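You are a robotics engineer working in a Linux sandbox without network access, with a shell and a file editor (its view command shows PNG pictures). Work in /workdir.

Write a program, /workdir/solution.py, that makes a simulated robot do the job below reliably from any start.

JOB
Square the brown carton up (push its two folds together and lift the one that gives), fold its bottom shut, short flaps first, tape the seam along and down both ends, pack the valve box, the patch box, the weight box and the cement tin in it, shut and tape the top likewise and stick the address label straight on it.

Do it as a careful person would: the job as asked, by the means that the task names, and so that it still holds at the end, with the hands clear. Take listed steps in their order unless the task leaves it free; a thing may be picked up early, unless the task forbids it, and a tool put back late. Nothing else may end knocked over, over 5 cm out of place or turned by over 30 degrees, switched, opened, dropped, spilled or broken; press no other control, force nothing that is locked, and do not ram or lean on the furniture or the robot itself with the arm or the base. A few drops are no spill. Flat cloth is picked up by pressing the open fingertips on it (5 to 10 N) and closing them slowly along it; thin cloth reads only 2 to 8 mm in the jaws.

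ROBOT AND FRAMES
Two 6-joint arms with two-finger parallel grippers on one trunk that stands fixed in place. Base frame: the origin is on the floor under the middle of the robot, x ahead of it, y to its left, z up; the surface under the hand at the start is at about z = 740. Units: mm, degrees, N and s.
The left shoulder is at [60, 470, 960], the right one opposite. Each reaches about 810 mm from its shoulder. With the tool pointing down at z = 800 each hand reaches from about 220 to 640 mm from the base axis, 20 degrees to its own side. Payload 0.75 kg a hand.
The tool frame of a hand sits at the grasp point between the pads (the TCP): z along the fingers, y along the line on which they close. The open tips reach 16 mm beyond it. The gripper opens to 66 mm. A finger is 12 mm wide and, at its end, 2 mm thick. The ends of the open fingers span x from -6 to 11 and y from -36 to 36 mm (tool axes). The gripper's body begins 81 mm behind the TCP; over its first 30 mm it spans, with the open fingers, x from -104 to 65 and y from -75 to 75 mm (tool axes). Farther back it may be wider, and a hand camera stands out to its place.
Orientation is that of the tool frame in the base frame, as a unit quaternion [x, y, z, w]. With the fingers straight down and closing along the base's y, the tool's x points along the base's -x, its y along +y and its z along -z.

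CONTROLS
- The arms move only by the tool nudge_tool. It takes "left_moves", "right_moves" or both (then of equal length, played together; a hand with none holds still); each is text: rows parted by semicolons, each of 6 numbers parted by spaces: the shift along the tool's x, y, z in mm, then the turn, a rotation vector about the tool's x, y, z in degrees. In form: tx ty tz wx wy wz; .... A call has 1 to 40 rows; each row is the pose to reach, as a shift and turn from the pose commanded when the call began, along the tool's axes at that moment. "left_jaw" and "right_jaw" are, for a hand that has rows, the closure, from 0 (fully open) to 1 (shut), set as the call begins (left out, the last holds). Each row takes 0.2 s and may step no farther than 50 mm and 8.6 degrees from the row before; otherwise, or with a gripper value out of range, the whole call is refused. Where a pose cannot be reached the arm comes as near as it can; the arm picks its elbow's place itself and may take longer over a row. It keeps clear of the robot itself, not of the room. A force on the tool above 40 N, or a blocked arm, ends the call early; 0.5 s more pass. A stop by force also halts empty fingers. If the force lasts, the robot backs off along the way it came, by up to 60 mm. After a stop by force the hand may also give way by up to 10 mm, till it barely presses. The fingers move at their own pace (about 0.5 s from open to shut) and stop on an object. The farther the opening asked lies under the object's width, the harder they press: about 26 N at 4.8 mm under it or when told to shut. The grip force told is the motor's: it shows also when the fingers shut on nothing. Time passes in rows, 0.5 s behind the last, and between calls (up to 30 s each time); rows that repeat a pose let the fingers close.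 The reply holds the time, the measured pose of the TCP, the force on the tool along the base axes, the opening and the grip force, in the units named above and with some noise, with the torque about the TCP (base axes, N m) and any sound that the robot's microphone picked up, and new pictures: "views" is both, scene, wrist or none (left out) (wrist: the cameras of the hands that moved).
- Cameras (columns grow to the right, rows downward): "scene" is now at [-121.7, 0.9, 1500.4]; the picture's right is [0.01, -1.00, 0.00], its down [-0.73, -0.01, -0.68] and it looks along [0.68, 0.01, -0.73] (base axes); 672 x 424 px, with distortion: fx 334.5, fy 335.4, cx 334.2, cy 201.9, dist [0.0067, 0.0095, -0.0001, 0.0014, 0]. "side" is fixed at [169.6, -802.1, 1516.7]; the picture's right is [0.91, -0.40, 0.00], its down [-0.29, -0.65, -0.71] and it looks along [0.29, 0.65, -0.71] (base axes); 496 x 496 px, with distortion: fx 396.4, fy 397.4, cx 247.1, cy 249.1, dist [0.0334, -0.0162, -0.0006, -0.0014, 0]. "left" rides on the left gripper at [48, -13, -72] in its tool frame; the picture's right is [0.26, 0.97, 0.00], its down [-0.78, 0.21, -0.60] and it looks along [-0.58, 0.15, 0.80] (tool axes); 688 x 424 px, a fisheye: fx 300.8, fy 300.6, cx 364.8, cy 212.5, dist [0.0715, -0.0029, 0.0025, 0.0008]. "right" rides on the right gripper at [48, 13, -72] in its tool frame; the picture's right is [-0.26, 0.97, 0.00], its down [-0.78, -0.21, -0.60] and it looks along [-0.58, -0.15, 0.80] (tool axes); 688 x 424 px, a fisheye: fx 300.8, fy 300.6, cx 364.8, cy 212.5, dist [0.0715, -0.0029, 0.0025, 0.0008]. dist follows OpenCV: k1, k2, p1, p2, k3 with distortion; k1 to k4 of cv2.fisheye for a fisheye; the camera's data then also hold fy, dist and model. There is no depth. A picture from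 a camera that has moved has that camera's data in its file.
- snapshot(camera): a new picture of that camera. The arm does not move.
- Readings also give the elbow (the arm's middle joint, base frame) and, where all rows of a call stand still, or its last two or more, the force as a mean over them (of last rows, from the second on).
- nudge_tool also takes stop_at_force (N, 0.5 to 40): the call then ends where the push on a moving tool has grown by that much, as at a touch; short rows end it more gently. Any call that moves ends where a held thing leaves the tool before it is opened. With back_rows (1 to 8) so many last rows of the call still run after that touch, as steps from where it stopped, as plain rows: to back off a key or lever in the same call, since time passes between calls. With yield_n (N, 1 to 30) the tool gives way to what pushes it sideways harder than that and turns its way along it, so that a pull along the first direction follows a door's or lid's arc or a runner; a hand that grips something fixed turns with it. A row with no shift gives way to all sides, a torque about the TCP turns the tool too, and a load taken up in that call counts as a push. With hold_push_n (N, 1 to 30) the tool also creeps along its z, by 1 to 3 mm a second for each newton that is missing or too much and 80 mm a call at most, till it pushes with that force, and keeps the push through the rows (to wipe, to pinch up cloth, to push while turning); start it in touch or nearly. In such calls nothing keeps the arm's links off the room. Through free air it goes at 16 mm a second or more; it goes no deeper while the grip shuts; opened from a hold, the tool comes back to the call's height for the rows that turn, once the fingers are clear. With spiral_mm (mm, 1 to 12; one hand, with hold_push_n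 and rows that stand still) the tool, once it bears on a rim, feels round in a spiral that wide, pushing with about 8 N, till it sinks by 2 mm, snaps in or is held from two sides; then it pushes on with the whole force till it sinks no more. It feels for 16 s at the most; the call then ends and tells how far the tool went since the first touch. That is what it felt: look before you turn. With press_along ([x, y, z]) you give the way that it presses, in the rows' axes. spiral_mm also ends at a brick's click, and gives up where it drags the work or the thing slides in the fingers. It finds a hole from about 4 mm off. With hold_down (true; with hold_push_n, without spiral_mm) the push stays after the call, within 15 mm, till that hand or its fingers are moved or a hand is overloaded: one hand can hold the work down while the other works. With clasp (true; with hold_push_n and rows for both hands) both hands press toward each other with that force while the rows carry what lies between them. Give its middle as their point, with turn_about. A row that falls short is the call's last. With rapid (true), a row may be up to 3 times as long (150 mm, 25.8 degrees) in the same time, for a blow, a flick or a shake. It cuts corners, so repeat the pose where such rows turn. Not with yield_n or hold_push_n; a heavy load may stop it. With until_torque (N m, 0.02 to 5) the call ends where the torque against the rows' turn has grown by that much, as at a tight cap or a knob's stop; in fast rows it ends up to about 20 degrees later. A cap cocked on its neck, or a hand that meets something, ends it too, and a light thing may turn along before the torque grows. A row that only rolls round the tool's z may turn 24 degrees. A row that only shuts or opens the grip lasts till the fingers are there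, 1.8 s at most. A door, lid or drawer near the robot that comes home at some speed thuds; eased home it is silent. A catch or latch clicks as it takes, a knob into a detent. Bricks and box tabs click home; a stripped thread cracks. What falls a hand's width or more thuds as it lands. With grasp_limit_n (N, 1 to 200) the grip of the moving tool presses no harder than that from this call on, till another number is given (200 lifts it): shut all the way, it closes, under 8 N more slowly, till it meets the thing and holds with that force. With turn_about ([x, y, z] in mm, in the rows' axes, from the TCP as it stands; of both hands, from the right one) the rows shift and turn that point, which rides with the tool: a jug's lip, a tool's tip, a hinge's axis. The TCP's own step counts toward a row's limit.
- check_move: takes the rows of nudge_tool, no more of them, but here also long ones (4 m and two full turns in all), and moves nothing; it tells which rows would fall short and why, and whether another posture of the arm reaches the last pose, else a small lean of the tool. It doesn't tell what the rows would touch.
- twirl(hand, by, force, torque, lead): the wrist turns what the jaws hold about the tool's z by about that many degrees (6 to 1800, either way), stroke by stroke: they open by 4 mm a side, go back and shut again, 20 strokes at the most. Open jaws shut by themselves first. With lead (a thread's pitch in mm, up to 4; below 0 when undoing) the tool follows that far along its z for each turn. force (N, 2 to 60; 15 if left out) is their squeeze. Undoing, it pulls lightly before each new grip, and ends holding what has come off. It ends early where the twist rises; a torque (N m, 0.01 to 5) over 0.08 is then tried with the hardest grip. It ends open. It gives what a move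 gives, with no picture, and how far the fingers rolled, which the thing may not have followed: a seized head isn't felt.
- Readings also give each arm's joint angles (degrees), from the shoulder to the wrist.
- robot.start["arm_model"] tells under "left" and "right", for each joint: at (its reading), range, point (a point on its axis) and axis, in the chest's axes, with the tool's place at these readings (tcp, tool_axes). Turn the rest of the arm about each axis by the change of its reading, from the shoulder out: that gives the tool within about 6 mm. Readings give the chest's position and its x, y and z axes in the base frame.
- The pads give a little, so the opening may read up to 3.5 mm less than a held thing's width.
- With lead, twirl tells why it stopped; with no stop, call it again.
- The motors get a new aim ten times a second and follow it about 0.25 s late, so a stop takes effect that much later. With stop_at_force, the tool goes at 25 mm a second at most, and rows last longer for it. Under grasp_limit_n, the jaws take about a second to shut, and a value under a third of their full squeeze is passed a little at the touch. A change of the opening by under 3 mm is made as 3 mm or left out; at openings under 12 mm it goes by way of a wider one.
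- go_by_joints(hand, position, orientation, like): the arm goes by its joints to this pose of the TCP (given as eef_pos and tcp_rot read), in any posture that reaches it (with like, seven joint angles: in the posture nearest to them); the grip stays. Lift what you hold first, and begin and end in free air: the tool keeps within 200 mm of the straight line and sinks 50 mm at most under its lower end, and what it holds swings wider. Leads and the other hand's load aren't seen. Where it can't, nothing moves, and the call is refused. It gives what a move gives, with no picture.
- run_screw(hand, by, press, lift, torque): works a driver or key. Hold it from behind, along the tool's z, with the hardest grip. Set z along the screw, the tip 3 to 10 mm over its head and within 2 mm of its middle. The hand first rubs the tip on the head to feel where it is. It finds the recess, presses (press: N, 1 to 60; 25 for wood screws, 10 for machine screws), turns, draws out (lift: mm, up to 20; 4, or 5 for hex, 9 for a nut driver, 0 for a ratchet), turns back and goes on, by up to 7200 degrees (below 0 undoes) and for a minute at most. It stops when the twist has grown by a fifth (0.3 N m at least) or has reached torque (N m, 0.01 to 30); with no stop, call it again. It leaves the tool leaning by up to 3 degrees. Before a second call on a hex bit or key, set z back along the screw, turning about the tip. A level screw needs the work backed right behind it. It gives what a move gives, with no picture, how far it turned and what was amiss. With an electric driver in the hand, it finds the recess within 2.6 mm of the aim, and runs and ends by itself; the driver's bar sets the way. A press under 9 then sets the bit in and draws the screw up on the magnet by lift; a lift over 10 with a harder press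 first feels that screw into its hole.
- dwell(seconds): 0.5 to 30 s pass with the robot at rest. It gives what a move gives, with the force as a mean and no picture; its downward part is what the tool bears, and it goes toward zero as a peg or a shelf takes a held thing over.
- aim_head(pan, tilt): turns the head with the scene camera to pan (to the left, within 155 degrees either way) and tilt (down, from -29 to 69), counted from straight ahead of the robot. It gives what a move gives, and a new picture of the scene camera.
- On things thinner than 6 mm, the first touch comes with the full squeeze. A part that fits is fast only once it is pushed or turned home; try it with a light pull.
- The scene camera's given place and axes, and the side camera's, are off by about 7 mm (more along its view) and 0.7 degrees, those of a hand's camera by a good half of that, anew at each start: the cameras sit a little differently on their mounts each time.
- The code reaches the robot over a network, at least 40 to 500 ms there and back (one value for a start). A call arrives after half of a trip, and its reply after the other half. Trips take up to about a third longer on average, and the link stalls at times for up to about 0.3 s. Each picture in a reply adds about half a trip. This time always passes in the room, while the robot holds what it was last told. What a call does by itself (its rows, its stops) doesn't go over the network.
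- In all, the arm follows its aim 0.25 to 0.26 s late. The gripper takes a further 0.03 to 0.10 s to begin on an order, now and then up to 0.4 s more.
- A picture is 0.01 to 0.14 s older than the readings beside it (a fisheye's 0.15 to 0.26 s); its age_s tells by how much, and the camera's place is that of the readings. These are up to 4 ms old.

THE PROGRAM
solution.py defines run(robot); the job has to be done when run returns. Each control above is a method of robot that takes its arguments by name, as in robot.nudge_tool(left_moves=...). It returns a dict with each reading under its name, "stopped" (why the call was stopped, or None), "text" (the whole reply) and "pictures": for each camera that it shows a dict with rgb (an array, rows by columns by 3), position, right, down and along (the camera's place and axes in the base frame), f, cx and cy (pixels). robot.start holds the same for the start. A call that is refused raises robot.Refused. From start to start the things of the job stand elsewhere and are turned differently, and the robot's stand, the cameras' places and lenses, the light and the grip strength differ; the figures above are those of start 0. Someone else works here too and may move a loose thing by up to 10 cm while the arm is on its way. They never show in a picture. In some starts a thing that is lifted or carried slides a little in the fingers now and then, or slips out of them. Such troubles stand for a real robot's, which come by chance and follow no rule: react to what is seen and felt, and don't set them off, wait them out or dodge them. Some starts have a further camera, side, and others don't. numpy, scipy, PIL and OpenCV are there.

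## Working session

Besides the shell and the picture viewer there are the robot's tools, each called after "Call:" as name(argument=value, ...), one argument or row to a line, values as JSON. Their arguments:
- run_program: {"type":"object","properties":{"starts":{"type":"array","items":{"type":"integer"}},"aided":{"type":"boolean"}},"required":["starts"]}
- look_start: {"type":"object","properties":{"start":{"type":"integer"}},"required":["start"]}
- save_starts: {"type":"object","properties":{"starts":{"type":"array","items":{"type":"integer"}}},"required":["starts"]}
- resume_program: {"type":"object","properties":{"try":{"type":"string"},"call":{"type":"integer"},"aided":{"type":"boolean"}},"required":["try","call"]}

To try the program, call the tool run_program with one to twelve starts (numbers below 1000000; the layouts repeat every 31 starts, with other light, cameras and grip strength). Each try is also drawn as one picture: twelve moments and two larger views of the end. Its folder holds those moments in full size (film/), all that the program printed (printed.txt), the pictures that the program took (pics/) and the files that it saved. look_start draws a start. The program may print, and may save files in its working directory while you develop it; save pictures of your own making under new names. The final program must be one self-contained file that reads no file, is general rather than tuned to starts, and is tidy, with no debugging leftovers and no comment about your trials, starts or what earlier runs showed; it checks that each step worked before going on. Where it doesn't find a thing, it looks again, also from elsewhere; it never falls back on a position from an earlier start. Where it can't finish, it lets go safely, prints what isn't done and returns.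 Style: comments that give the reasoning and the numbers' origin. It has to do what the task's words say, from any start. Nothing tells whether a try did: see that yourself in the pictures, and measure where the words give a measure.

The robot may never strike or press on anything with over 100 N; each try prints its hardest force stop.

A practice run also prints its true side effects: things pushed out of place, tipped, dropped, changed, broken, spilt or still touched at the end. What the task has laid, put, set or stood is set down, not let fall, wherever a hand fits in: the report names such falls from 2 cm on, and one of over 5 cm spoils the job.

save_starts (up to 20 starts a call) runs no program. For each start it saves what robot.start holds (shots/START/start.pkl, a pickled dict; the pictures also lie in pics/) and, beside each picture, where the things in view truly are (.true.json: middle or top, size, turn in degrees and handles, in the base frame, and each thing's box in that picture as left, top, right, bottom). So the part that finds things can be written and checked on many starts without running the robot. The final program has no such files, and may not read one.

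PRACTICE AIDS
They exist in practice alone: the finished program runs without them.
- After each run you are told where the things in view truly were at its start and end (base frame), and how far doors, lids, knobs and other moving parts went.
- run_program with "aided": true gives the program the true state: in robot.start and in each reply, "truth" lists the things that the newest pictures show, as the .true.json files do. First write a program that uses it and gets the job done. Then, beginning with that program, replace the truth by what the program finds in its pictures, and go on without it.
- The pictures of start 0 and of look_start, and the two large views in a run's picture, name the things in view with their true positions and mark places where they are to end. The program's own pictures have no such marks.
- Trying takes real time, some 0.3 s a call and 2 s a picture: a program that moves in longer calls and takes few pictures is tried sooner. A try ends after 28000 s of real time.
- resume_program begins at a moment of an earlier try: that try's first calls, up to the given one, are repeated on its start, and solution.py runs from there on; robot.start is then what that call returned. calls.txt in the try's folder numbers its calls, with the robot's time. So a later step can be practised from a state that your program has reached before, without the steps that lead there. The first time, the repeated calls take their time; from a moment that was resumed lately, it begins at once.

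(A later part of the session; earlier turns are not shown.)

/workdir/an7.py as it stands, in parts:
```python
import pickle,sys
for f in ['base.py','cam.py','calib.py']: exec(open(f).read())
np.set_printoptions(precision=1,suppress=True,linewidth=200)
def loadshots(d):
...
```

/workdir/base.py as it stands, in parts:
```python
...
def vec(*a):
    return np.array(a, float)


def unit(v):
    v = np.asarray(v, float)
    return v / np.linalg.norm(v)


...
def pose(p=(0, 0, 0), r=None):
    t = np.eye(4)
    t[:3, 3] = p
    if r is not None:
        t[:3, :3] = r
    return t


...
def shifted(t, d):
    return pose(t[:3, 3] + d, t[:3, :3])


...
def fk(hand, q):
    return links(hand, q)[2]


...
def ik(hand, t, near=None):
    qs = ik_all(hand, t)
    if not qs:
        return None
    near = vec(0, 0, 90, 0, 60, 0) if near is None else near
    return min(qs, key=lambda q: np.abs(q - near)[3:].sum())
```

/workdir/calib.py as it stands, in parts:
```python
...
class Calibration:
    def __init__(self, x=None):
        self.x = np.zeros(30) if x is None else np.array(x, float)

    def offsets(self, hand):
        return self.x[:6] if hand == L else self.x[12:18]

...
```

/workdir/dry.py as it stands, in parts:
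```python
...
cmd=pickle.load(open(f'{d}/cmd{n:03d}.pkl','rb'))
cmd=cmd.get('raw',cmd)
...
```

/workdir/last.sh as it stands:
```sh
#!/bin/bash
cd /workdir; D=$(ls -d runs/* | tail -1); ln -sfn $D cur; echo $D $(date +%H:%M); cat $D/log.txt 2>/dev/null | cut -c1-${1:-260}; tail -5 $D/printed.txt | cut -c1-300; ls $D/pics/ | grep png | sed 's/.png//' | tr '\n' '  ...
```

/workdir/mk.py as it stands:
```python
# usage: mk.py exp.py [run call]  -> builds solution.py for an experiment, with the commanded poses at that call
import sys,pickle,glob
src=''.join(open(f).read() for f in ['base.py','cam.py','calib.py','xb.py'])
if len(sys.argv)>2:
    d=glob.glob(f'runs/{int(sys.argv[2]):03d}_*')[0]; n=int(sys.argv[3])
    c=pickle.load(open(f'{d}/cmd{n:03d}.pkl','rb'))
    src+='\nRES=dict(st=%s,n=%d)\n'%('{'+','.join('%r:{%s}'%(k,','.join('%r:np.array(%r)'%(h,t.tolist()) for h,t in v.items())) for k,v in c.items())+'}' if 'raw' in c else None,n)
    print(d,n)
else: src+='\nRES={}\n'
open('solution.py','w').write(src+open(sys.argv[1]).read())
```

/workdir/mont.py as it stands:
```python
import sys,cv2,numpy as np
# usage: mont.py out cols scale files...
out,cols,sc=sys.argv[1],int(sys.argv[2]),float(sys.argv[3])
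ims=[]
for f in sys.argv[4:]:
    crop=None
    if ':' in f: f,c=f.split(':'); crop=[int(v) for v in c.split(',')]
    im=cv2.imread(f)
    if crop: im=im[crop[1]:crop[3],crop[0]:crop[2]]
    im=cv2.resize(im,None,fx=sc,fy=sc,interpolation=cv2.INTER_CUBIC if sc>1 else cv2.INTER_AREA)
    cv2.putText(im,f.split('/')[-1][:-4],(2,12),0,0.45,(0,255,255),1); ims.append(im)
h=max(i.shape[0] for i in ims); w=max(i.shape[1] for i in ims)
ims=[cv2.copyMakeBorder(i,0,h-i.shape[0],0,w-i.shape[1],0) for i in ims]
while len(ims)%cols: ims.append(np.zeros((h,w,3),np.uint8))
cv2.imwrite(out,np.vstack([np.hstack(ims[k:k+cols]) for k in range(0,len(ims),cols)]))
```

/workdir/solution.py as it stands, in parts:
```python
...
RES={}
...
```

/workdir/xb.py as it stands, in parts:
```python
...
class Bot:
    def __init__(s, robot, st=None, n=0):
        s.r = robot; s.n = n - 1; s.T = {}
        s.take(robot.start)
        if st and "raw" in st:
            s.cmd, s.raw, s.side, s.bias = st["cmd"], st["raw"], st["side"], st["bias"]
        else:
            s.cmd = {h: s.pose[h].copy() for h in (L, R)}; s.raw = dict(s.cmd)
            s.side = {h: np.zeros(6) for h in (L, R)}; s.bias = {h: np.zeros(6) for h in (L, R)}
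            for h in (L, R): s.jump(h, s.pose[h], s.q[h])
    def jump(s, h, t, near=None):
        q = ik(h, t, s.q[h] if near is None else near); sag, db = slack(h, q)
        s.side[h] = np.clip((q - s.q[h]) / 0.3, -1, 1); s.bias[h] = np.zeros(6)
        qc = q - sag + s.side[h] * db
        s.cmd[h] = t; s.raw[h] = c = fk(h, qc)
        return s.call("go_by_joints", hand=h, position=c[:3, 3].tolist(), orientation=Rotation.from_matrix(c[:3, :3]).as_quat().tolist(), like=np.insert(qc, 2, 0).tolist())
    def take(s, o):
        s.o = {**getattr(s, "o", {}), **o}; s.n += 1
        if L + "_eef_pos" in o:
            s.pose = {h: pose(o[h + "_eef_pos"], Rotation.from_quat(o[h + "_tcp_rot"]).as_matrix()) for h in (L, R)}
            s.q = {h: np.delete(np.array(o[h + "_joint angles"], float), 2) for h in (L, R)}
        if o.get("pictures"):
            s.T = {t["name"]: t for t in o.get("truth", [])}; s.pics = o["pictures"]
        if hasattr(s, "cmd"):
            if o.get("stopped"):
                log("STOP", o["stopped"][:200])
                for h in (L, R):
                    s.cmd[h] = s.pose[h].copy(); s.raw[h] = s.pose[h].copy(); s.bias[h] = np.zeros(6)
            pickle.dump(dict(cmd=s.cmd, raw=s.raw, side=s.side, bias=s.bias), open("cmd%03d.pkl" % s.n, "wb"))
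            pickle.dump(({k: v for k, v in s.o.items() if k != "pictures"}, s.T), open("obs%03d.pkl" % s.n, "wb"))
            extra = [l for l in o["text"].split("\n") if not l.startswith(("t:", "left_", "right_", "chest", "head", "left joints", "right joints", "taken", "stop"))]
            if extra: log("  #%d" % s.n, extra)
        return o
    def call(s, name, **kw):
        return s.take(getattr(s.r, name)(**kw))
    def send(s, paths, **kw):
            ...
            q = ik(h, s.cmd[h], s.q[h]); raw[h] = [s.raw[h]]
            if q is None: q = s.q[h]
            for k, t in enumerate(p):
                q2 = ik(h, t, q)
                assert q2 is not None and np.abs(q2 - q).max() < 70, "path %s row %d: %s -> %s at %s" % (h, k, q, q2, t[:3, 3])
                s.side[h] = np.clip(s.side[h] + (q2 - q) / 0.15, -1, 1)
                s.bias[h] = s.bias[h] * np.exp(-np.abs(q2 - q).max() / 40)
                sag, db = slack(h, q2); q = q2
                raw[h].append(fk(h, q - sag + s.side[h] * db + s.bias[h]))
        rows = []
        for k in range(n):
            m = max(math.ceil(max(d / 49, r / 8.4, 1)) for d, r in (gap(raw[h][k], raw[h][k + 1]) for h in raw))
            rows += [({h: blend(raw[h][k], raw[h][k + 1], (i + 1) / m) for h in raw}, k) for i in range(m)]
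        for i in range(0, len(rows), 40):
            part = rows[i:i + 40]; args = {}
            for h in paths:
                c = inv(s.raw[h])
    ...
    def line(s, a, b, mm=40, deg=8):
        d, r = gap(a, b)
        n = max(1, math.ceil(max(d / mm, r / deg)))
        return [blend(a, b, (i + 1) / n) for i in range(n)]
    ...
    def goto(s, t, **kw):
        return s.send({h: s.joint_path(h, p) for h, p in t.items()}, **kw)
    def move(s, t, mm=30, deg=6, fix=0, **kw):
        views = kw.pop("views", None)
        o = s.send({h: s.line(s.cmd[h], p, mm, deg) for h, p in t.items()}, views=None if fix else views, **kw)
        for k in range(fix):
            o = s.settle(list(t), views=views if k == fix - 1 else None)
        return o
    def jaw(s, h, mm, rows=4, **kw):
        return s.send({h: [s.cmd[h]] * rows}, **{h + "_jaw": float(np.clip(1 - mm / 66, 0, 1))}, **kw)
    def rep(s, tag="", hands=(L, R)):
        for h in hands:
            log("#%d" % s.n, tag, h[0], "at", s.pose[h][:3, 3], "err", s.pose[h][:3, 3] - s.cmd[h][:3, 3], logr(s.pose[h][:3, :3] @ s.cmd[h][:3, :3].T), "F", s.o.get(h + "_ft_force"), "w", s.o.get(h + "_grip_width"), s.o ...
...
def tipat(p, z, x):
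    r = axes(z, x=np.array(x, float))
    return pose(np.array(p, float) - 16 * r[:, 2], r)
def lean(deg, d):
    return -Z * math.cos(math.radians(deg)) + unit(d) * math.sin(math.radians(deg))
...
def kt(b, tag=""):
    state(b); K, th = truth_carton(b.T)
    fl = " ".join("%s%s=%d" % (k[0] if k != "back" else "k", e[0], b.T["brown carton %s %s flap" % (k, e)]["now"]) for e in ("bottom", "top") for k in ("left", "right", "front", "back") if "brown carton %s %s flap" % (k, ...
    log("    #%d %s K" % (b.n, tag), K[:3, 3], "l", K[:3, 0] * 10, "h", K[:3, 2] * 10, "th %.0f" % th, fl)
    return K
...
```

View /workdir/v/a.png

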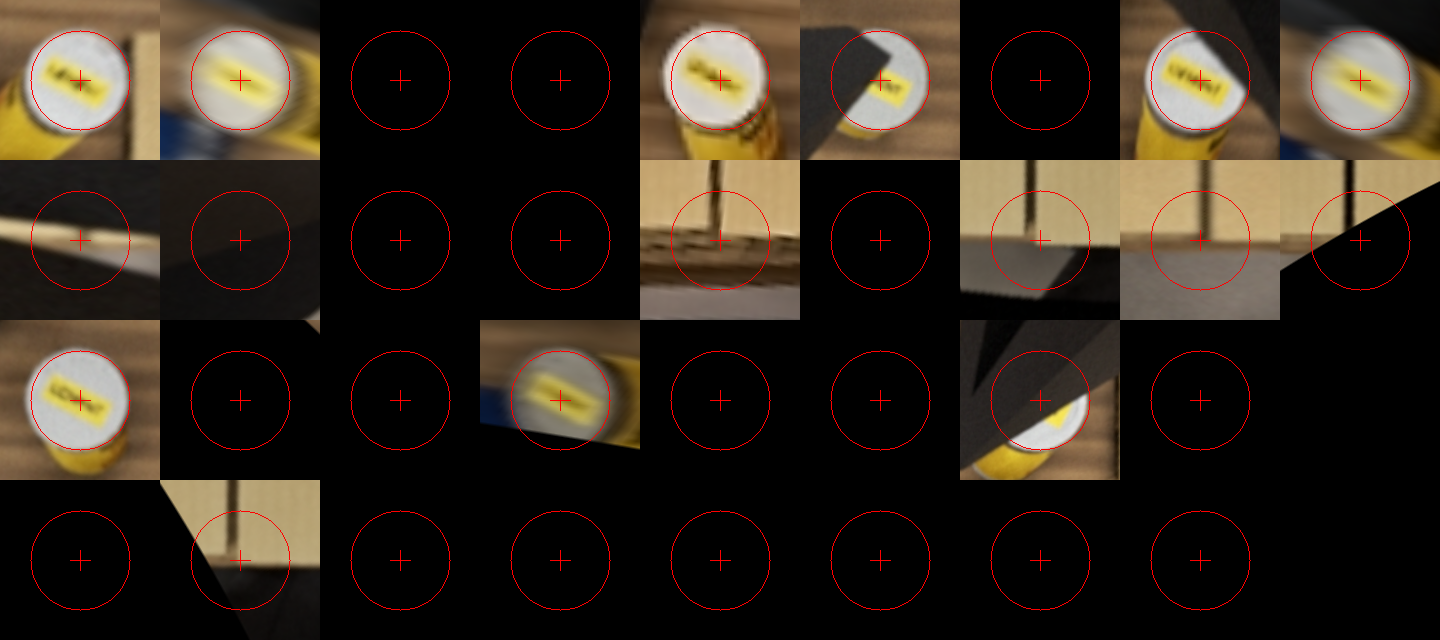

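```bash
cd /workdir
python3 - <<'E'
import re
s=open('xb.py').read()
s=s.replace('''    def __init__(s, robot, st=None, n=0):
        s.r = robot; s.n = n - 1; s.T = {}
        s.take(robot.start)
        if st and "raw" in st:
            s.cmd, s.raw, s.side, s.bias = st["cmd"], st["raw"], st["side"], st["bias"]
''','''    def __init__(s, robot, st=None, n=0):
        s.r = robot; s.n = n - 1; s.T = {}
        s.cal = Calibration(CAL8); s.off = {h: s.cal.offsets(h) for h in (L, R)}
        s.take(robot.start)
        if st and "raw" in st:
            s.cmd, s.raw, s.side, s.bias = st["cmd"], st["raw"], st["side"], st["bias"]
            if "off" not in st: s.cmd = {h: fk(h, ik(h, s.cmd[h], s.q[h]) + s.off[h]) for h in (L, R)}
''')
s=s.replace("qc = q - sag + s.side[h] * db\n","qc = q - s.off[h] - sag + s.side[h] * db\n")
s=s.replace('''            s.pose = {h: pose(o[h + "_eef_pos"], Rotation.from_quat(o[h + "_tcp_rot"]).as_matrix()) for h in (L, R)}
            s.q = {h: np.delete(np.array(o[h + "_joint angles"], float), 2) for h in (L, R)}
''','''            s.read = {h: pose(o[h + "_eef_pos"], Rotation.from_quat(o[h + "_tcp_rot"]).as_matrix()) for h in (L, R)}
            s.q = {h: np.delete(np.array(o[h + "_joint angles"], float), 2) + s.off[h] for h in (L, R)}
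            s.pose = {h: fk(h, s.q[h]) for h in (L, R)}
''')
s=s.replace("s.raw[h] = s.pose[h].copy(); s.bias","s.raw[h] = s.read[h].copy(); s.bias")
s=s.replace("dict(cmd=s.cmd, raw=s.raw, side=s.side, bias=s.bias)","dict(cmd=s.cmd, raw=s.raw, side=s.side, bias=s.bias, off=s.off)")
s=s.replace("fk(h, q - sag + s.side[h] * db + s.bias[h])","fk(h, q - s.off[h] - sag + s.side[h] * db + s.bias[h])")
s=s.replace("s.raw = dict(s.cmd)","s.raw = dict(s.read)")
s=s.replace("import pickle\n","import pickle\nCAL8 = [-0.2,-0.3,0.,0.1,0.3,6.1,5.2,2.5,6.9,-0.1,0.2,0.,-1.3,0.2,-1.1,4.1,1.5,-0.7,5.5,-0.5,3.3,-0.1,-0.5,-0.4,-0.7,-5.,1.3,0.5,0.4,-0.6]\n",1)
s+='''
J = lambda g: float(np.clip(1 - g / 66, 0, 1))
def top_frame(K):
    """W: middle of the upper opening at the long hinges' height; y along the seam (to the left), z up."""
    y = unit(K[:3, 0] * [1, 1, 0]); y = y * np.sign(y[1])
    return pose(K[:3, 3] + 51 * Z, np.column_stack([np.cross(y, Z), y, Z]))
def through(b, ts, **kw):
    return b.send({h: b.line(b.cmd[h], ts[0][h]) + [t[h] for t in ts[1:]] for h in ts[0]}, **kw)
def long_pt(s, a, r, y, gp=2):
    ar = math.radians(a)
    return vec(s * (86.75 - r * math.sin(ar) + gp * math.cos(ar)), y, r * math.cos(ar) + gp * math.sin(ar))
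'''
open('xb.py','w').write(s)
E
cat > exp13.py <<'E'
def run(robot):
    b = Bot(robot, **RES)
    b.goto({L: shifted(b.cmd[L], vec(0, 120, 100)), R: shifted(b.cmd[R], vec(0, -40, 120))}, left_jaw=1)
    W = top_frame(kt(b))
    wedge = lambda z: W @ tipat((0, 0, z), -Z, -X)
    b.goto({R: wedge(110)}, right_jaw=0)
    b.move({R: wedge(45)}, fix=1, views="wrist"); b.rep("above", [R])
    for z in (20, 10, 0, -8, -16, -24):
        b.move({R: wedge(z)}, mm=4, views="wrist"); b.rep("z%d" % z, [R]); kt(b)
    b.call("snapshot", camera="side")
E
python3 mk.py exp13.py 36 134 && python3 dry.py 36 134
```

```text
runs/036_start8 134
dry ok
```

Call:
resume_program(
  try="036_start8",
  call=134,
  aided=true,
)

```text
start 8: the program ran to its end; ended at 219 s after 18 calls; force stops 0; side effects: depot carton left bottom is still touched; depot carton right bottom is still touched; picture: runs/039_start8/film.png
truly, at the start (base frame, mm): brown carton middle [393.0, -13.0, 742.0], turned -90.0 degrees; valve box middle [305.0, 192.0, 761.0], turned -29.0 degrees; brown carton inside top [349.0, -13.0, 828.0], turned -90.0 degrees; patch box middle [346.0, 364.0, 756.0], turned -57.0 degrees; weight box middle [446.0, 322.0, 757.0], turned -13.0 degrees; cement tin middle [467.0, 173.0, 766.0], turned -117.0 degrees; address label middle [568.0, 277.0, 815.0], turned -107.0 degrees; brown carton left wall middle [394.0, 22.0, 749.0], turned to 2.0 degrees (shut 90.0, open 0.0); brown carton left bottom flap middle [304.0, 23.0, 749.0], turned to 0.0 degrees (shut 90.0, open 0.0); brown carton front bottom flap middle [300.0, -12.0, 742.0], turned to 0.0 degrees (shut 90.0, open 0.0); brown carton left top flap middle [484.0, 21.0, 749.0], turned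 to 0.0 degrees (shut 90.0, open 0.0); brown carton front top flap middle [487.0, -14.0, 742.0], turned to 0.0 degrees (shut 90.0, open 0.0); brown carton back wall middle [392.0, -183.0, 752.0], turned to 178.0 degrees (shut 90.0, open 0.0); brown carton back bottom flap middle [298.0, -182.0, 752.0], turned to 0.0 degrees (shut 90.0, open 0.0); spare tape roll middle [470.0, 450.0, 764.0], turned -90.0 degrees; brown carton back top flap middle [486.0, -184.0, 752.0], turned to 0.0 degrees (shut 90.0, open 0.0)
truly, at the end (base frame, mm): brown carton middle [326.0, -99.0, 876.0], turned -84.0 degrees; valve box middle [299.0, 193.0, 761.0], turned -28.0 degrees; brown carton inside top [412.0, -89.0, 921.0], turned -84.0 degrees; patch box middle [346.0, 364.0, 756.0], turned -57.0 degrees; weight box middle [446.0, 322.0, 757.0], turned -13.0 degrees; cement tin middle [482.0, 173.0, 766.0], turned -120.0 degrees; address label middle [568.0, 277.0, 815.0], turned -107.0 degrees; brown carton left bottom flap middle [403.0, -14.0, 928.0], turned to 84.0 degrees (shut 90.0, open 0.0); brown carton right bottom flap middle [423.0, -171.0, 928.0], turned to 84.1 degrees (shut 90.0, open 0.0); brown carton back bottom flap middle [499.0, -86.0, 970.0], turned to -0.1 degrees (shut 90.0, open 0.0); brown carton front bottom flap middle [325.0, -99.0, 970.0], turned to -1.4 degrees (shut 90.0, open 0.0); brown carton back wall middle [499.0, -86.0, 876.0], turned to 92.1 degrees (shut 90.0, open 0.0); brown carton left wall middle [399.0, 29.0, 876.0], turned to 87.9 degrees (shut 90.0, open 0.0); brown carton right wall middle [426.0, -213.0, 876.0], turned to 87.9 degrees (shut 90.0, open 0.0); brown carton front top flap middle [326.0, -99.0, 783.0], turned to 0.4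 degrees (shut 90.0, open 0.0); brown carton back top flap middle [499.0, -86.0, 783.0], turned to 0.9 degrees (shut 90.0, open 0.0)
truly, parts that move: brown carton left wall turns from 90 (shut) to 0 (open) degrees: 2 at the start, 2 to 87.9 on the way, 87.9 at the end; brown carton left bottom flap turns from 90 (shut) to 0 (open) degrees: 0 at the start, 0 to 108.4 on the way, 84 at the end; brown carton front bottom flap turns from 90 (shut) to 0 (open) degrees: 0 at the start, -2 to 0 on the way, -1.4 at the end; brown carton left top flap turns from 90 (shut) to 0 (open) degrees: 0 at the start, -0.1 to 0 on the way, -0.1 at the end; brown carton front top flap turns from 90 (shut) to 0 (open) degrees: 0 at the start, 0 to 2.1 on the way, 0.4 at the end; brown carton back wall turns from 90 (shut) to 0 (open) degrees: 178 at the start, 92.1 to 178 on the way, 92.1 at the end; brown carton back bottom flap turns from 90 (shut) to 0 (open) degrees: 0 at the start, -0.1 to 0 on the way, -0.1 at the end; brown carton back top flap turns from 90 (shut) to 0 (open) degrees: 0 at the start, -0.2 to 0.9 on the way, 0.9 at the end
```

```bash
cd /workdir && ./last.sh
```

```text
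runs/039_start8 20:13
    #136  K [411.2 -89.  876.2] l [-1.1  9.9  0. ] h [ -0.  -0. -10.] th 88 lb=65 rb=60 fb=-1 kb=0 lt=0 rt=0
#139 above r at [412.2 -87.9 988.7] err [1.  1.1 0.5] [ 0.4 -0.3 -0.3] F [-13.7, -16.0, -5.7] w 66.0 0.1
#140 z20 r at [411.4 -88.9 964. ] err [0.2 0.1 0.8] [ 0.4  0.1 -0.4] F [2.4, 3.7, 6.1] w 66.0 0.1
    #141  K [411.3 -89.  876.2] l [-1.1  9.9 -0. ] h [  0.   0. -10.] th 88 lb=65 rb=60 fb=-1 kb=0 ft=2 kt=0
#142 z10 r at [411.2 -88.7 955. ] err [0.  0.3 1.8] [ 0.3  0.3 -0.4] F [-4.0, -4.6, 3.9] w 65.3 0.0
    #143  K [411.1 -93.  876.2] l [-1.1  9.9 -0. ] h [  0.   0. -10.] th 88 lb=65 rb=65 fb=-1 kb=0 ft=1 kt=0
#144 z0 r at [413.1 -88.  949.4] err [1.9 1.  6.2] [ 0.6 -0.  -0.7] F [7.0, 8.4, 14.1] w 60.7 0.1
    #145  K [412.5 -92.5 876.2] l [-1.1  9.9  0. ] h [ -0.  -0. -10.] th 88 lb=69 rb=69 fb=-1 kb=0 ft=0 kt=0
#146 z-8 r at [413.1 -87.5 943.4] err [1.9 1.5 8.2] [ 1.1 -0.3 -1. ] F [9.3, 11.5, 17.7] w 56.8 0.1
    #147  K [412.5 -92.3 876.2] l [-1.1  9.9 -0. ] h [ -0.  -0. -10.] th 88 lb=73 rb=73 fb=-1 kb=0 ft=0 kt=0
#148 z-16 r at [413.7 -88.2 937.5] err [ 2.5  0.8 10.3] [ 1.3 -0.5 -1.1] F [5.7, 6.7, 15.7] w 53.5 0.0
    #149  K [412.5 -92.3 876.2] l [-1.1  9.9 -0. ] h [ -0.  -0. -10.] th 88 lb=77 rb=77 fb=-1 kb=0 ft=0 kt=0
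#150 z-24 r at [413.5 -88.4 928.2] err [2.3 0.6 9. ] [ 1.1 -0.4 -1.2] F [2.6, 3.4, 12.2] w 50.2 0.1
    #151  K [412.5 -92.3 876.2] l [-1.1  9.9 -0. ] h [ -0.  -0. -10.] th 88 lb=83 rb=84 fb=-1 kb=0 ft=0 kt=0
171_scene 173_scene 176_right 177_right 178_scene 179_right 180_scene 181_right 182_scene 183_right 184_scene 185_right 186_scene 187_right 188_scene 189_side 
```

```bash
cd /workdir && python3 mont.py v/a.png 2 1.3 cur/pics/189_side.png:100,100,400,400 cur/pics/188_scene.png:230,100,530,400 cur/pics/187_right.png cur/pics/176_right.png
```

```text
(no output)
```

View /workdir/v/a.png

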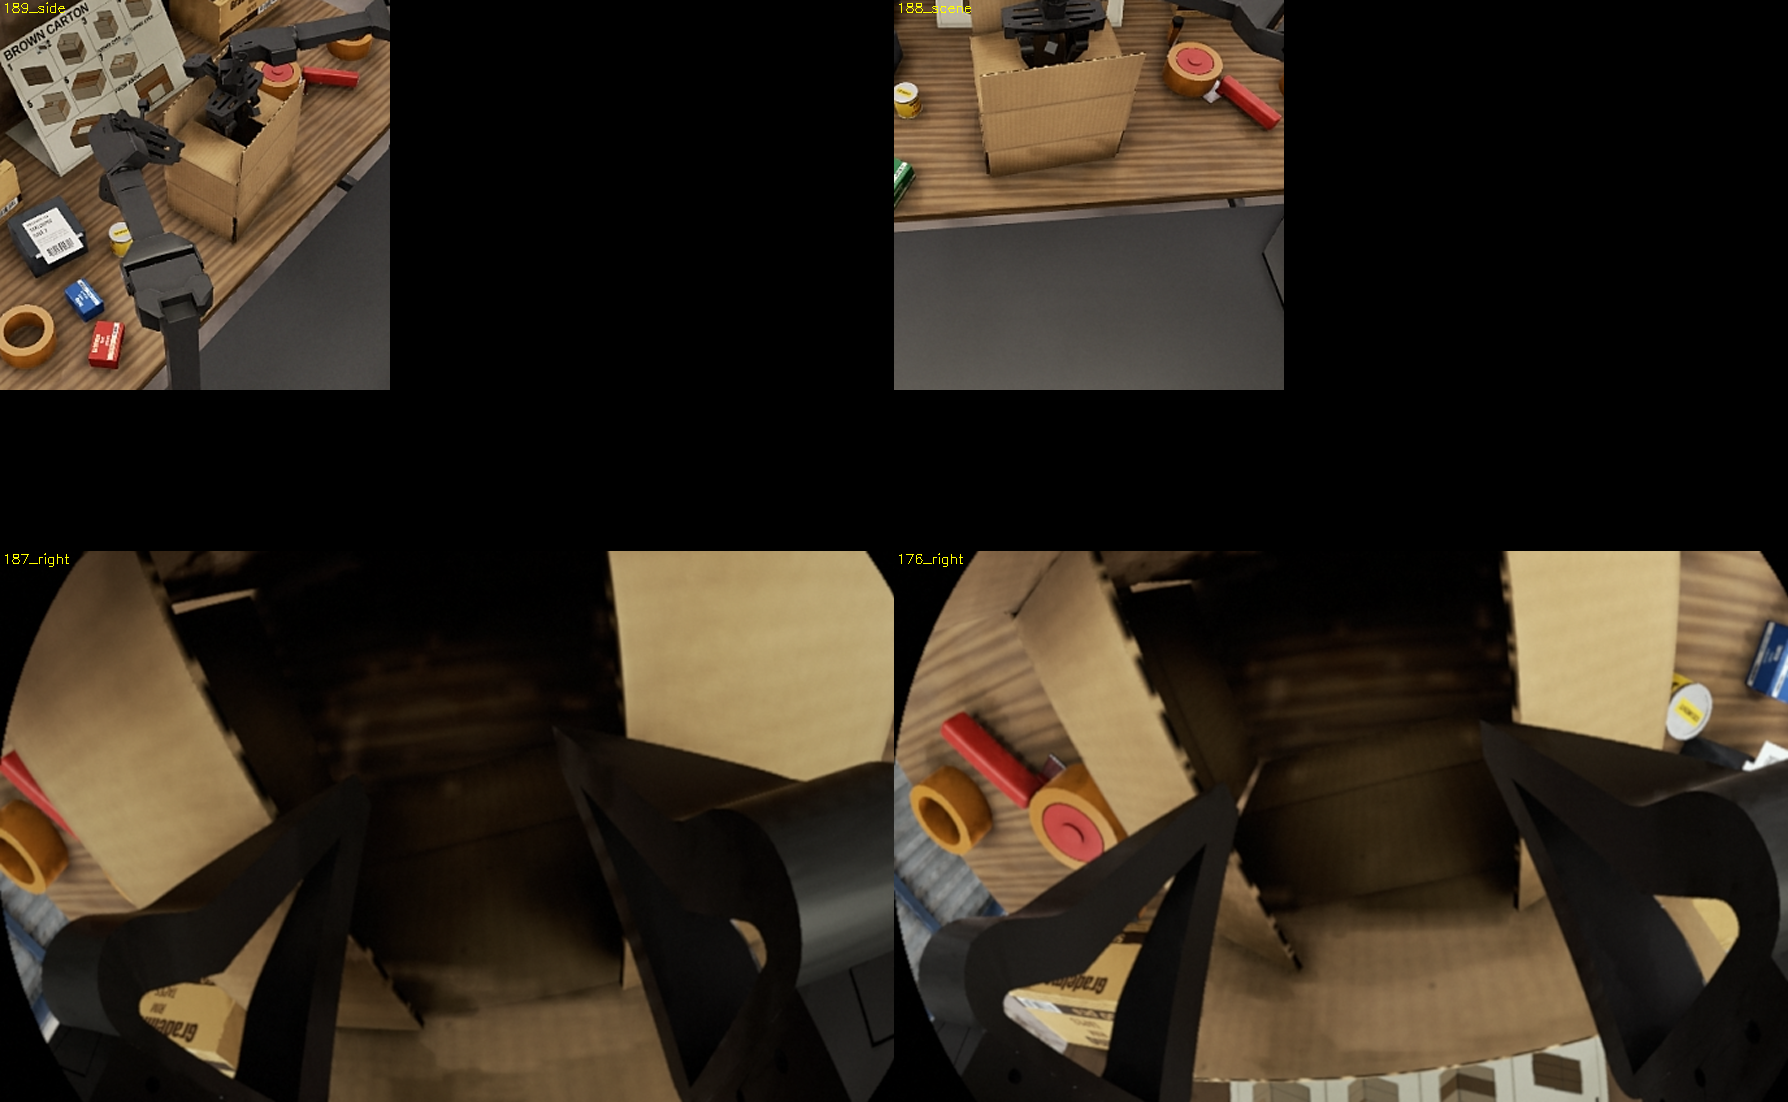

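```bash
cd /workdir
cat > exp14.py <<'E'
def run(robot):
    b = Bot(robot, **RES)
    b.goto({L: shifted(b.cmd[L], vec(0, 120, 100)), R: shifted(b.cmd[R], vec(0, -40, 120))}, left_jaw=1)
    W = top_frame(kt(b))
    wedge = lambda z: W @ tipat((20, 0, z), lean(20, X), -X)
    def far(a, gp=3):
        f = min(max(a, 0), 90) / 90
        return W @ tipat(long_pt(1, a, 60, 88, gp), vec(-0.2 * (1 - f), -1.5 + 0.4 * f, -0.6 - 0.4 * f), -Y)
    b.goto({R: wedge(110), L: shifted(far(0, 25), 70 * Z)}, right_jaw=0)
    b.move({R: wedge(45), L: far(0, 25)}, fix=1)
    b.move({R: wedge(-28)}, mm=6, fix=2); b.rep("wedged", [R]); W = top_frame(kt(b))
    through(b, [{L: far(a)} for a in range(0, 26, 5)]); kt(b); b.rep("25", [L])
    through(b, [{L: far(a)} for a in range(30, 51, 5)]); kt(b); b.rep("50", [L])
    b.jaw(R, 10); kt(b)
    b.move({R: shifted(b.cmd[R], -120 * b.cmd[R][:3, 2])}, mm=15); kt(b)
    through(b, [{L: far(a)} for a in range(55, 91, 5)] + [{L: shifted(far(90), -10 * Z)}]); W = top_frame(kt(b)); b.rep("90", [L])
    def near(a, gp=3):
        return W @ tipat(long_pt(-1, a, 55, -60, gp) + 33 * X, lean(25, Y), -Y)
    b.goto({R: shifted(near(0, 20), 70 * Z)}, right_jaw=0)
    b.move({R: near(0, 20)}, mm=15); kt(b)
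    through(b, [{R: near(a)} for a in range(0, 46, 5)]); kt(b); b.rep("45", [R])
    through(b, [{R: near(a)} for a in range(50, 91, 5)] + [{R: shifted(near(90), -8 * Z)}]); W = top_frame(kt(b)); b.rep("90", [R])
    hold = lambda z: W @ tipat((0, 90, z), lean(45, -Y), -Y)
    b.move({L: hold(30)}, left_jaw=0); b.move({L: hold(-10)}, mm=6); b.rep("hold", [L])
    b.move({R: shifted(b.cmd[R], vec(0, -30, 100))}, mm=15); kt(b); b.call("snapshot", camera="side")
E
python3 mk.py exp14.py 36 134 && python3 dry.py 36 134
```

```text
runs/036_start8 134
dry ok
```

Call:
resume_program(
  try="036_start8",
  call=134,
  aided=true,
)

```text
start 8: the program crashed; ended at 235 s after 26 calls; force stops 0; side effects: depot carton back bottom is still touched; depot carton right bottom is still touched; depot carton front bottom is still touched; picture: runs/040_start8/film.png
truly, at the start (base frame, mm): brown carton middle [393.0, -13.0, 742.0], turned -90.0 degrees; valve box middle [305.0, 192.0, 761.0], turned -29.0 degrees; brown carton inside top [349.0, -13.0, 828.0], turned -90.0 degrees; patch box middle [346.0, 364.0, 756.0], turned -57.0 degrees; weight box middle [446.0, 322.0, 757.0], turned -13.0 degrees; cement tin middle [467.0, 173.0, 766.0], turned -117.0 degrees; address label middle [568.0, 277.0, 815.0], turned -107.0 degrees; brown carton left wall middle [394.0, 22.0, 749.0], turned to 2.0 degrees (shut 90.0, open 0.0); brown carton left bottom flap middle [304.0, 23.0, 749.0], turned to 0.0 degrees (shut 90.0, open 0.0); brown carton front bottom flap middle [300.0, -12.0, 742.0], turned to 0.0 degrees (shut 90.0, open 0.0); brown carton left top flap middle [484.0, 21.0, 749.0], turned to 0.0 degrees (shut 90.0, open 0.0); brown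 carton front top flap middle [487.0, -14.0, 742.0], turned to 0.0 degrees (shut 90.0, open 0.0); brown carton back wall middle [392.0, -183.0, 752.0], turned to 178.0 degrees (shut 90.0, open 0.0); brown carton back bottom flap middle [298.0, -182.0, 752.0], turned to 0.0 degrees (shut 90.0, open 0.0); spare tape roll middle [470.0, 450.0, 764.0], turned -90.0 degrees; brown carton back top flap middle [486.0, -184.0, 752.0], turned to 0.0 degrees (shut 90.0, open 0.0)
truly, at the end (base frame, mm): brown carton middle [377.0, -187.0, 876.0], turned 3.0 degrees; valve box middle [299.0, 193.0, 761.0], turned -28.0 degrees; brown carton inside top [372.0, -100.0, 921.0], turned 3.0 degrees; patch box middle [346.0, 364.0, 756.0], turned -57.0 degrees; weight box middle [446.0, 322.0, 757.0], turned -13.0 degrees; cement tin middle [482.0, 173.0, 766.0], turned -120.0 degrees; address label middle [568.0, 277.0, 815.0], turned -107.0 degrees; brown carton back bottom flap middle [373.0, -13.0, 970.0], turned to 0.5 degrees (shut 90.0, open 0.0); brown carton right bottom flap middle [453.0, -94.0, 923.0], turned to 90.2 degrees (shut 90.0, open 0.0); brown carton back wall middle [373.0, -13.0, 876.0], turned to 91.9 degrees (shut 90.0, open 0.0); brown carton front bottom flap middle [377.0, -185.0, 970.0], turned to 1.7 degrees (shut 90.0, open 0.0); brown carton right wall middle [496.0, -93.0, 876.0], turned to 88.1 degrees (shut 90.0, open 0.0); brown carton back top flap middle [373.0, -14.0, 783.0], turned to 1.1 degrees (shut 90.0, open 0.0); brown carton left bottom flap middle [294.0, -106.0, 937.0], turned to 71.4 degrees (shut 90.0, open 0.0); brown carton right top flap middle [496.0, -93.0, 787.0], turned to 0.1 degrees (shut 90.0, open 0.0); brown carton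 front top flap middle [377.0, -187.0, 783.0], turned to -0.5 degrees (shut 90.0, open 0.0)
truly, parts that move: brown carton left wall turns from 90 (shut) to 0 (open) degrees: 2 at the start, 2 to 92.2 on the way, 88.2 at the end; brown carton left bottom flap turns from 90 (shut) to 0 (open) degrees: 0 at the start, 0 to 119.8 on the way, 71.4 at the end; brown carton front bottom flap turns from 90 (shut) to 0 (open) degrees: 0 at the start, -1.5 to 1.9 on the way, 1.7 at the end; brown carton left top flap turns from 90 (shut) to 0 (open) degrees: 0 at the start, -0.1 to 0 on the way, -0.1 at the end; brown carton front top flap turns from 90 (shut) to 0 (open) degrees: 0 at the start, -0.5 to 2.1 on the way, -0.5 at the end; brown carton back wall turns from 90 (shut) to 0 (open) degrees: 178 at the start, 87.8 to 178 on the way, 91.9 at the end; brown carton back bottom flap turns from 90 (shut) to 0 (open) degrees: 0 at the start, -1.2 to 1.9 on the way, 0.5 at the end; brown carton back top flap turns from 90 (shut) to 0 (open) degrees: 0 at the start, -0.2 to 1.7 on the way, 1.1 at the end
Traceback (most recent call last):
  File "solution.py", line 519, in run
    b.move({L: hold(30)}, left_jaw=0); b.move({L: hold(-10)}, mm=6); b.rep("hold", [L])
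    ~~~~~~^^^^^^^^^^^^^^^^^^^^^^^^^^^
  File "solution.py", line 391, in move
    o = s.send({h: s.line(s.cmd[h], p, mm, deg) for h, p in t.items()}, views=None if fix else views, **kw)
  File "solution.py", line 345, in send
    assert q2 is not None and np.abs(q2 - q).max() < 70, "path %s row %d: %s -> %s at %s" % (h, k, q, q2, t[:3, 3])
           ^^^^^^^^^^^^^^^^^^^^^^^^^^^^^^^^^^^^^^^^^^^^
AssertionError: path left row 7: [ 40.3  56.3  31.   45.6  82.6 100. ] -> None at [441.4 -41.  955.4]
```

```bash
cd /workdir && ./last.sh
```

```text
runs/040_start8 20:16
    #136  K [411.2 -89.  876.2] l [-1.1  9.9  0. ] h [ -0.  -0. -10.] th 88 lb=65 rb=60 fb=-1 kb=0 lt=0 rt=0
#142 wedged r at [422.8 -89.6 902.2] err [ -2.8  -2.2 -12.1] [-1.1  1.1  0.1] F [3.0, 3.4, -5.5] w 64.0 0.0
    #143  K [407.3 -97.1 888.9] l [-2.3  9.7  1.1] h [-0.3  1.1 -9.9] th 91 lb=118 rb=107 fb=-1 kb=-1 ft=0 kt=0
    #145  K [403.8 -98.  891.6] l [-3.5  9.3  1.4] h [-0.5  1.3 -9.9] th 92 lb=119 rb=106 fb=-1 kb=0 ft=0 kt=1
#145 25 l at [ 464.5   28.7 1006.2] err [16.6 11.3  3.4] [-0.1 -1.1  2.2] F [21.0, -3.4, -1.3] w 0.0 17.1
    #147  K [ 415.2 -111.   876.2] l [-7.7  6.4  0. ] h [ -0.  -0. -10.] th 92 lb=110 rb=69 fb=-1 kb=1 ft=0 kt=1
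#147 50 l at [ 428.4   13.7 1001.2] err [ 1.7  2.  11.9] [-0.8 -0.8  0.5] F [7.7, -5.2, 1.6] w 0.0 17.6
    #149  K [ 412.5 -112.6  876.2] l [-7.8  6.2  0. ] h [  0.   0. -10.] th 89 lb=94 rb=62 fb=-1 kb=1 ft=0 kt=1
    #151  K [ 408.8 -111.7  876.2] l [-7.9  6.1  0. ] h [  0.   0. -10.] th 88 lb=71 rb=62 fb=-1 kb=1 lt=0 kt=0
    #153  K [ 404.5 -117.3  876.2] l [-8.  6.  0.] h [ -0.   0. -10.] th 88 lb=71 rb=62 fb=-1 kb=1 lt=0 kt=0
#153 90 l at [410.2   5.6 945. ] err [-0.4 -0.7  1.4] [-0.1 -0.2  0.1] F [3.7, -1.6, 5.5] w 0.0 17.5
    #156  K [ 404.5 -117.6  876.2] l [-8.  6.  0.] h [  0.   0. -10.] th 88 lb=71 rb=62 fb=-1 kb=1 lt=0 kt=0
    #158  K [398.  -98.5 876.2] l [-9.6  2.8  0. ] h [ -0.   0. -10.] th 88 lb=71 rb=62 fb=1 kb=0 lt=0 kt=0
#158 45 r at [ 448.9 -172.1  984.4] err [ 1.3 -1.2  1.7] [-0.1 -0.1  0. ] F [-17.7, -11.6, -3.6] w 66.0 0.8
    #160  K [374.8 -99.8 876.3] l [-10.   -0.6  -0. ] h [  0.  -0. -10.] th 88 lb=71 rb=90 fb=1 kb=0 rt=0 ft=0 kt=1
#160 90 r at [ 460.9 -160.9  943.5] err [ 2.2 -4.4  6.9] [ 0.5 -0.8  0.4] F [12.7, 2.4, 19.0] w 66.0 1.2
    o = s.send({h: s.line(s.cmd[h], p, mm, deg) for h, p in t.items()}, views=None if fix else views, **kw)
  File "solution.py", line 345, in send
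    assert q2 is not None and np.abs(q2 - q).max() < 70, "path %s row %d: %s -> %s at %s" % (h, k, q, q2, t[:3, 3])
           ^^^^^^^^^^^^^^^^^^^^^^^^^^^^^^^^^^^^^^^^^^^^
AssertionError: path left row 7: [ 40.3  56.3  31.   45.6  82.6 100. ] -> None at [441.4 -41.  955.4]
172_scene 174_scene 182_scene 184_scene 186_scene 188_scene 190_scene 192_scene 195_scene 197_scene 199_scene 
```

```bash
cd /workdir && python3 - <<'E'
s=open('exp14.py').read()
s=s.replace('''    b.move({R: wedge(-28)}, mm=6, fix=2); b.rep("wedged", [R]); W = top_frame(kt(b))
''','''    b.move({R: wedge(-16)}, mm=6); b.rep("half", [R]); kt(b)
    b.jaw(R, b.o["right_grip_width"] - 2.5, 2); b.rep("eased", [R]); kt(b)
    b.move({R: wedge(-26)}, mm=4); b.rep("wedged", [R]); W = top_frame(kt(b))
''')
s=s.replace("long_pt(1, a, 60, 88, gp), vec(-0.2 * (1 - f), -1.5 + 0.4 * f, -0.6 - 0.4 * f)","long_pt(1, a, 62, 60, gp), vec(-0.4 * (1 - f), -1.6 + 0.4 * f, -0.6 - 0.4 * f)")
s=s.replace("kt(b); b.rep(\"50\", [L])","kt(b); b.rep(\"50\", [L]); b.call('snapshot', camera='side')")
open('exp14.py','w').write(s)
E
python3 mk.py exp14.py 36 134 && python3 dry.py 36 134
```

```text
runs/036_start8 134
dry ok
```

Call:
resume_program(
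  try="036_start8",
  call=134,
  aided=true,
)

```text
start 8: the program crashed; ended at 238 s after 29 calls; force stops 0; side effects: depot carton back is still touched; depot carton right bottom is still touched; depot carton front bottom is still touched; picture: runs/041_start8/film.png
truly, at the start (base frame, mm): brown carton middle [393.0, -13.0, 742.0], turned -90.0 degrees; valve box middle [305.0, 192.0, 761.0], turned -29.0 degrees; brown carton inside top [349.0, -13.0, 828.0], turned -90.0 degrees; patch box middle [346.0, 364.0, 756.0], turned -57.0 degrees; weight box middle [446.0, 322.0, 757.0], turned -13.0 degrees; cement tin middle [467.0, 173.0, 766.0], turned -117.0 degrees; address label middle [568.0, 277.0, 815.0], turned -107.0 degrees; brown carton left wall middle [394.0, 22.0, 749.0], turned to 2.0 degrees (shut 90.0, open 0.0); brown carton left bottom flap middle [304.0, 23.0, 749.0], turned to 0.0 degrees (shut 90.0, open 0.0); brown carton front bottom flap middle [300.0, -12.0, 742.0], turned to 0.0 degrees (shut 90.0, open 0.0); brown carton left top flap middle [484.0, 21.0, 749.0], turned to 0.0 degrees (shut 90.0, open 0.0); brown carton front top flap middle [487.0, -14.0, 742.0], turned to 0.0 degrees (shut 90.0, open 0.0); brown carton back wall middle [392.0, -183.0, 752.0], turned to 178.0 degrees (shut 90.0, open 0.0); brown carton back bottom flap middle [298.0, -182.0, 752.0], turned to 0.0 degrees (shut 90.0, open 0.0); spare tape roll middle [470.0, 450.0, 764.0], turned -90.0 degrees; brown carton back top flap middle [486.0, -184.0, 752.0], turned to 0.0 degrees (shut 90.0, open 0.0)
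truly, at the end (base frame, mm): brown carton middle [340.0, -159.0, 876.0], turned -51.0 degrees; valve box middle [299.0, 193.0, 761.0], turned -28.0 degrees; brown carton inside top [408.0, -105.0, 921.0], turned -51.0 degrees; patch box middle [346.0, 364.0, 756.0], turned -57.0 degrees; weight box middle [446.0, 322.0, 757.0], turned -13.0 degrees; cement tin middle [482.0, 173.0, 766.0], turned -120.0 degrees; address label middle [568.0, 277.0, 815.0], turned -107.0 degrees; brown carton front bottom flap middle [344.0, -157.0, 970.0], turned to 5.0 degrees (shut 90.0, open 0.0); brown carton right bottom flap middle [459.0, -167.0, 930.0], turned to 80.7 degrees (shut 90.0, open 0.0); brown carton back bottom flap middle [472.0, -56.0, 969.0], turned to 8.8 degrees (shut 90.0, open 0.0); brown carton back wall middle [477.0, -52.0, 876.0], turned to 90.6 degrees (shut 90.0, open 0.0); brown carton left bottom flap middle [358.0, -42.0, 937.0], turned to 70.9 degrees (shut 90.0, open 0.0); brown carton right wall middle [485.0, -200.0, 876.0], turned to 89.4 degrees (shut 90.0, open 0.0); brown carton left wall middle [333.0, -10.0, 876.0], turned to 89.4 degrees (shut 90.0, open 0.0); brown carton back top flap middle [472.0, -55.0, 782.0], turned to 7.6 degrees (shut 90.0, open 0.0); brown carton front top flap middle [338.0, -161.0, 783.0], turned to -4.5 degrees (shut 90.0, open 0.0)
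truly, parts that move: brown carton left wall turns from 90 (shut) to 0 (open) degrees: 2 at the start, 2 to 90 on the way, 89.4 at the end; brown carton left bottom flap turns from 90 (shut) to 0 (open) degrees: 0 at the start, 0 to 91.1 on the way, 70.9 at the end; brown carton front bottom flap turns from 90 (shut) to 0 (open) degrees: 0 at the start, -1.4 to 5.1 on the way, 5 at the end; brown carton left top flap turns from 90 (shut) to 0 (open) degrees: 0 at the start, -0.1 to 0 on the way, -0.1 at the end; brown carton front top flap turns from 90 (shut) to 0 (open) degrees: 0 at the start, -4.5 to 2.1 on the way, -4.5 at the end; brown carton back wall turns from 90 (shut) to 0 (open) degrees: 178 at the start, 90 to 178 on the way, 90.6 at the end; brown carton back bottom flap turns from 90 (shut) to 0 (open) degrees: 0 at the start, -1.5 to 33.3 on the way, 8.8 at the end; brown carton back top flap turns from 90 (shut) to 0 (open) degrees: 0 at the start, -1.2 to 7.6 on the way, 7.6 at the end
Traceback (most recent call last):
  File "solution.py", line 521, in run
    b.move({L: hold(30)}, left_jaw=0); b.move({L: hold(-10)}, mm=6); b.rep("hold", [L])
    ~~~~~~^^^^^^^^^^^^^^^^^^^^^^^^^^^
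  File "solution.py", line 391, in move
    o = s.send({h: s.line(s.cmd[h], p, mm, deg) for h, p in t.items()}, views=None if fix else views, **kw)
  File "solution.py", line 345, in send
    assert q2 is not None and np.abs(q2 - q).max() < 70, "path %s row %d: %s -> %s at %s" % (h, k, q, q2, t[:3, 3])
           ^^^^^^^^^^^^^^^^^^^^^^^^^^^^^^^^^^^^^^^^^^^^
AssertionError: path left row 4: [ 55.9  21.9  92.4  14.5  19.8 162.1] -> [  59.4   20.4   93.1   -4.8   20.8 -173.5] at [359.8 -25.  962.1]
```

```bash
cd /workdir && ./last.sh
```

```text
runs/041_start8 20:19
    #136  K [411.2 -89.  876.2] l [-1.1  9.9  0. ] h [ -0.  -0. -10.] th 88 lb=65 rb=60 fb=-1 kb=0 lt=0 rt=0
#140 half r at [430.9 -88.4 944.2] err [ 5.2 -0.9 18. ] [ 1.2 -1.6 -0.2] F [1.9, 2.3, 18.5] w 55.4 0.1
    #141  K [415.5 -93.3 876.2] l [-1.   9.9 -0. ] h [ -0.  -0. -10.] th 88 lb=75 rb=78 fb=-1 kb=-1 ft=0 kt=2
#142 eased r at [428.7 -89.1 932.6] err [ 3.1 -1.6  6.3] [ 0.5 -0.9 -0.1] F [-2.7, -5.2, 7.5] w 46.9 0.0
    #143  K [413.6 -94.  876.2] l [-1.1  9.9 -0. ] h [  0.   0. -10.] th 88 lb=78 rb=83 fb=-1 kb=-1 ft=0 kt=1
#144 wedged r at [428.9 -89.6 926.2] err [ 3.3 -2.1 10. ] [ 0.4 -0.9 -0.2] F [1.7, 1.2, 12.7] w 45.2 0.0
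    #145  K [414.2 -93.5 876.2] l [-1.   9.9  0. ] h [ -0.  -0. -10.] th 88 lb=84 rb=88 fb=-1 kb=-1 ft=0 kt=1
    #147  K [408.5 -91.8 877.6] l [-1.5  9.9 -0. ] h [  0.1   0.  -10. ] th 88 lb=90 rb=94 fb=-1 kb=14 ft=0 kt=1
#147 25 l at [488.   -1.3 989.9] err [15.7 11.6 -1.5] [ 0.2 -0.8  1.5] F [26.6, -6.5, -0.9] w 0.0 17.0
    #149  K [407.5 -92.  876.2] l [-2.2  9.8  0. ] h [  0.   0. -10.] th 90 lb=91 rb=95 fb=-1 kb=32 ft=0 kt=0
#149 50 l at [461.9  -6.  982.7] err [12.5  9.8  5.2] [-0.3 -1.1  1.4] F [19.7, -6.5, 1.5] w 0.0 17.2
    #152  K [ 390.3 -100.   876.2] l [-3.6  9.3 -0. ] h [  0.  -0. -10.] th 88 lb=71 rb=88 fb=-1 kb=13 rt=0 kt=0
    #154  K [ 389.9 -100.   876.2] l [-3.6  9.3  0. ] h [  0.   0. -10.] th 88 lb=71 rb=88 fb=-1 kb=13 lt=0 kt=0
    #156  K [ 367.5 -112.   876.2] l [-4.3  9.   0. ] h [  0.   0. -10.] th 88 lb=70 rb=87 fb=-1 kb=13 lt=0 kt=-1
#156 90 l at [430.9 -18.6 931.8] err [-0.5  0.4  1.3] [ 0.  -0.1 -0.2] F [4.7, -2.8, 5.5] w 0.0 17.7
    #159  K [ 367.1 -112.2  876.2] l [-4.3  9.   0. ] h [  0.   0. -10.] th 88 lb=70 rb=87 fb=-1 kb=13 lt=0 kt=-1
    #161  K [ 391.8 -111.4  876.2] l [-5.7  8.2  0. ] h [  0.   0. -10.] th 89 lb=70 rb=80 fb=4 kb=9 lt=0 kt=2
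#161 45 r at [ 379.5 -183.4  984.2] err [-1.  -3.8  1.6] [-0.6  0.   0.7] F [-16.6, -13.1, 3.4] w 66.0 0.5
    #163  K [ 408.8 -105.3  876.1] l [-6.2  7.8  0. ] h [ -0.  -0. -10.] th 89 lb=70 rb=80 fb=5 kb=8 ft=-4 kt=7
#163 90 r at [ 394.9 -174.5  954. ] err [-2.1 -2.6 17.3] [ 0.7 -0.8  0.2] F [0.5, -5.8, 34.8] w 66.0 0.6
    o = s.send({h: s.line(s.cmd[h], p, mm, deg) for h, p in t.items()}, views=None if fix else views, **kw)
  File "solution.py", line 345, in send
    assert q2 is not None and np.abs(q2 - q).max() < 70, "path %s row %d: %s -> %s at %s" % (h, k, q, q2, t[:3, 3])
           ^^^^^^^^^^^^^^^^^^^^^^^^^^^^^^^^^^^^^^^^^^^^
AssertionError: path left row 4: [ 55.9  21.9  92.4  14.5  19.8 162.1] -> [  59.4   20.4   93.1   -4.8   20.8 -173.5] at [359.8 -25.  962.1]
172_scene 174_scene 179_scene 181_scene 183_scene 185_scene 187_scene 188_side 190_scene 192_scene 194_scene 197_scene 199_scene 201_scene 
```

```bash
cd /workdir && python3 mont.py v/a.png 3 2.2 cur/pics/188_side.png:170,110,370,310 cur/pics/185_scene.png:250,60,450,260 cur/pics/187_scene.png:250,60,450,260
```

```text
(no output)
```

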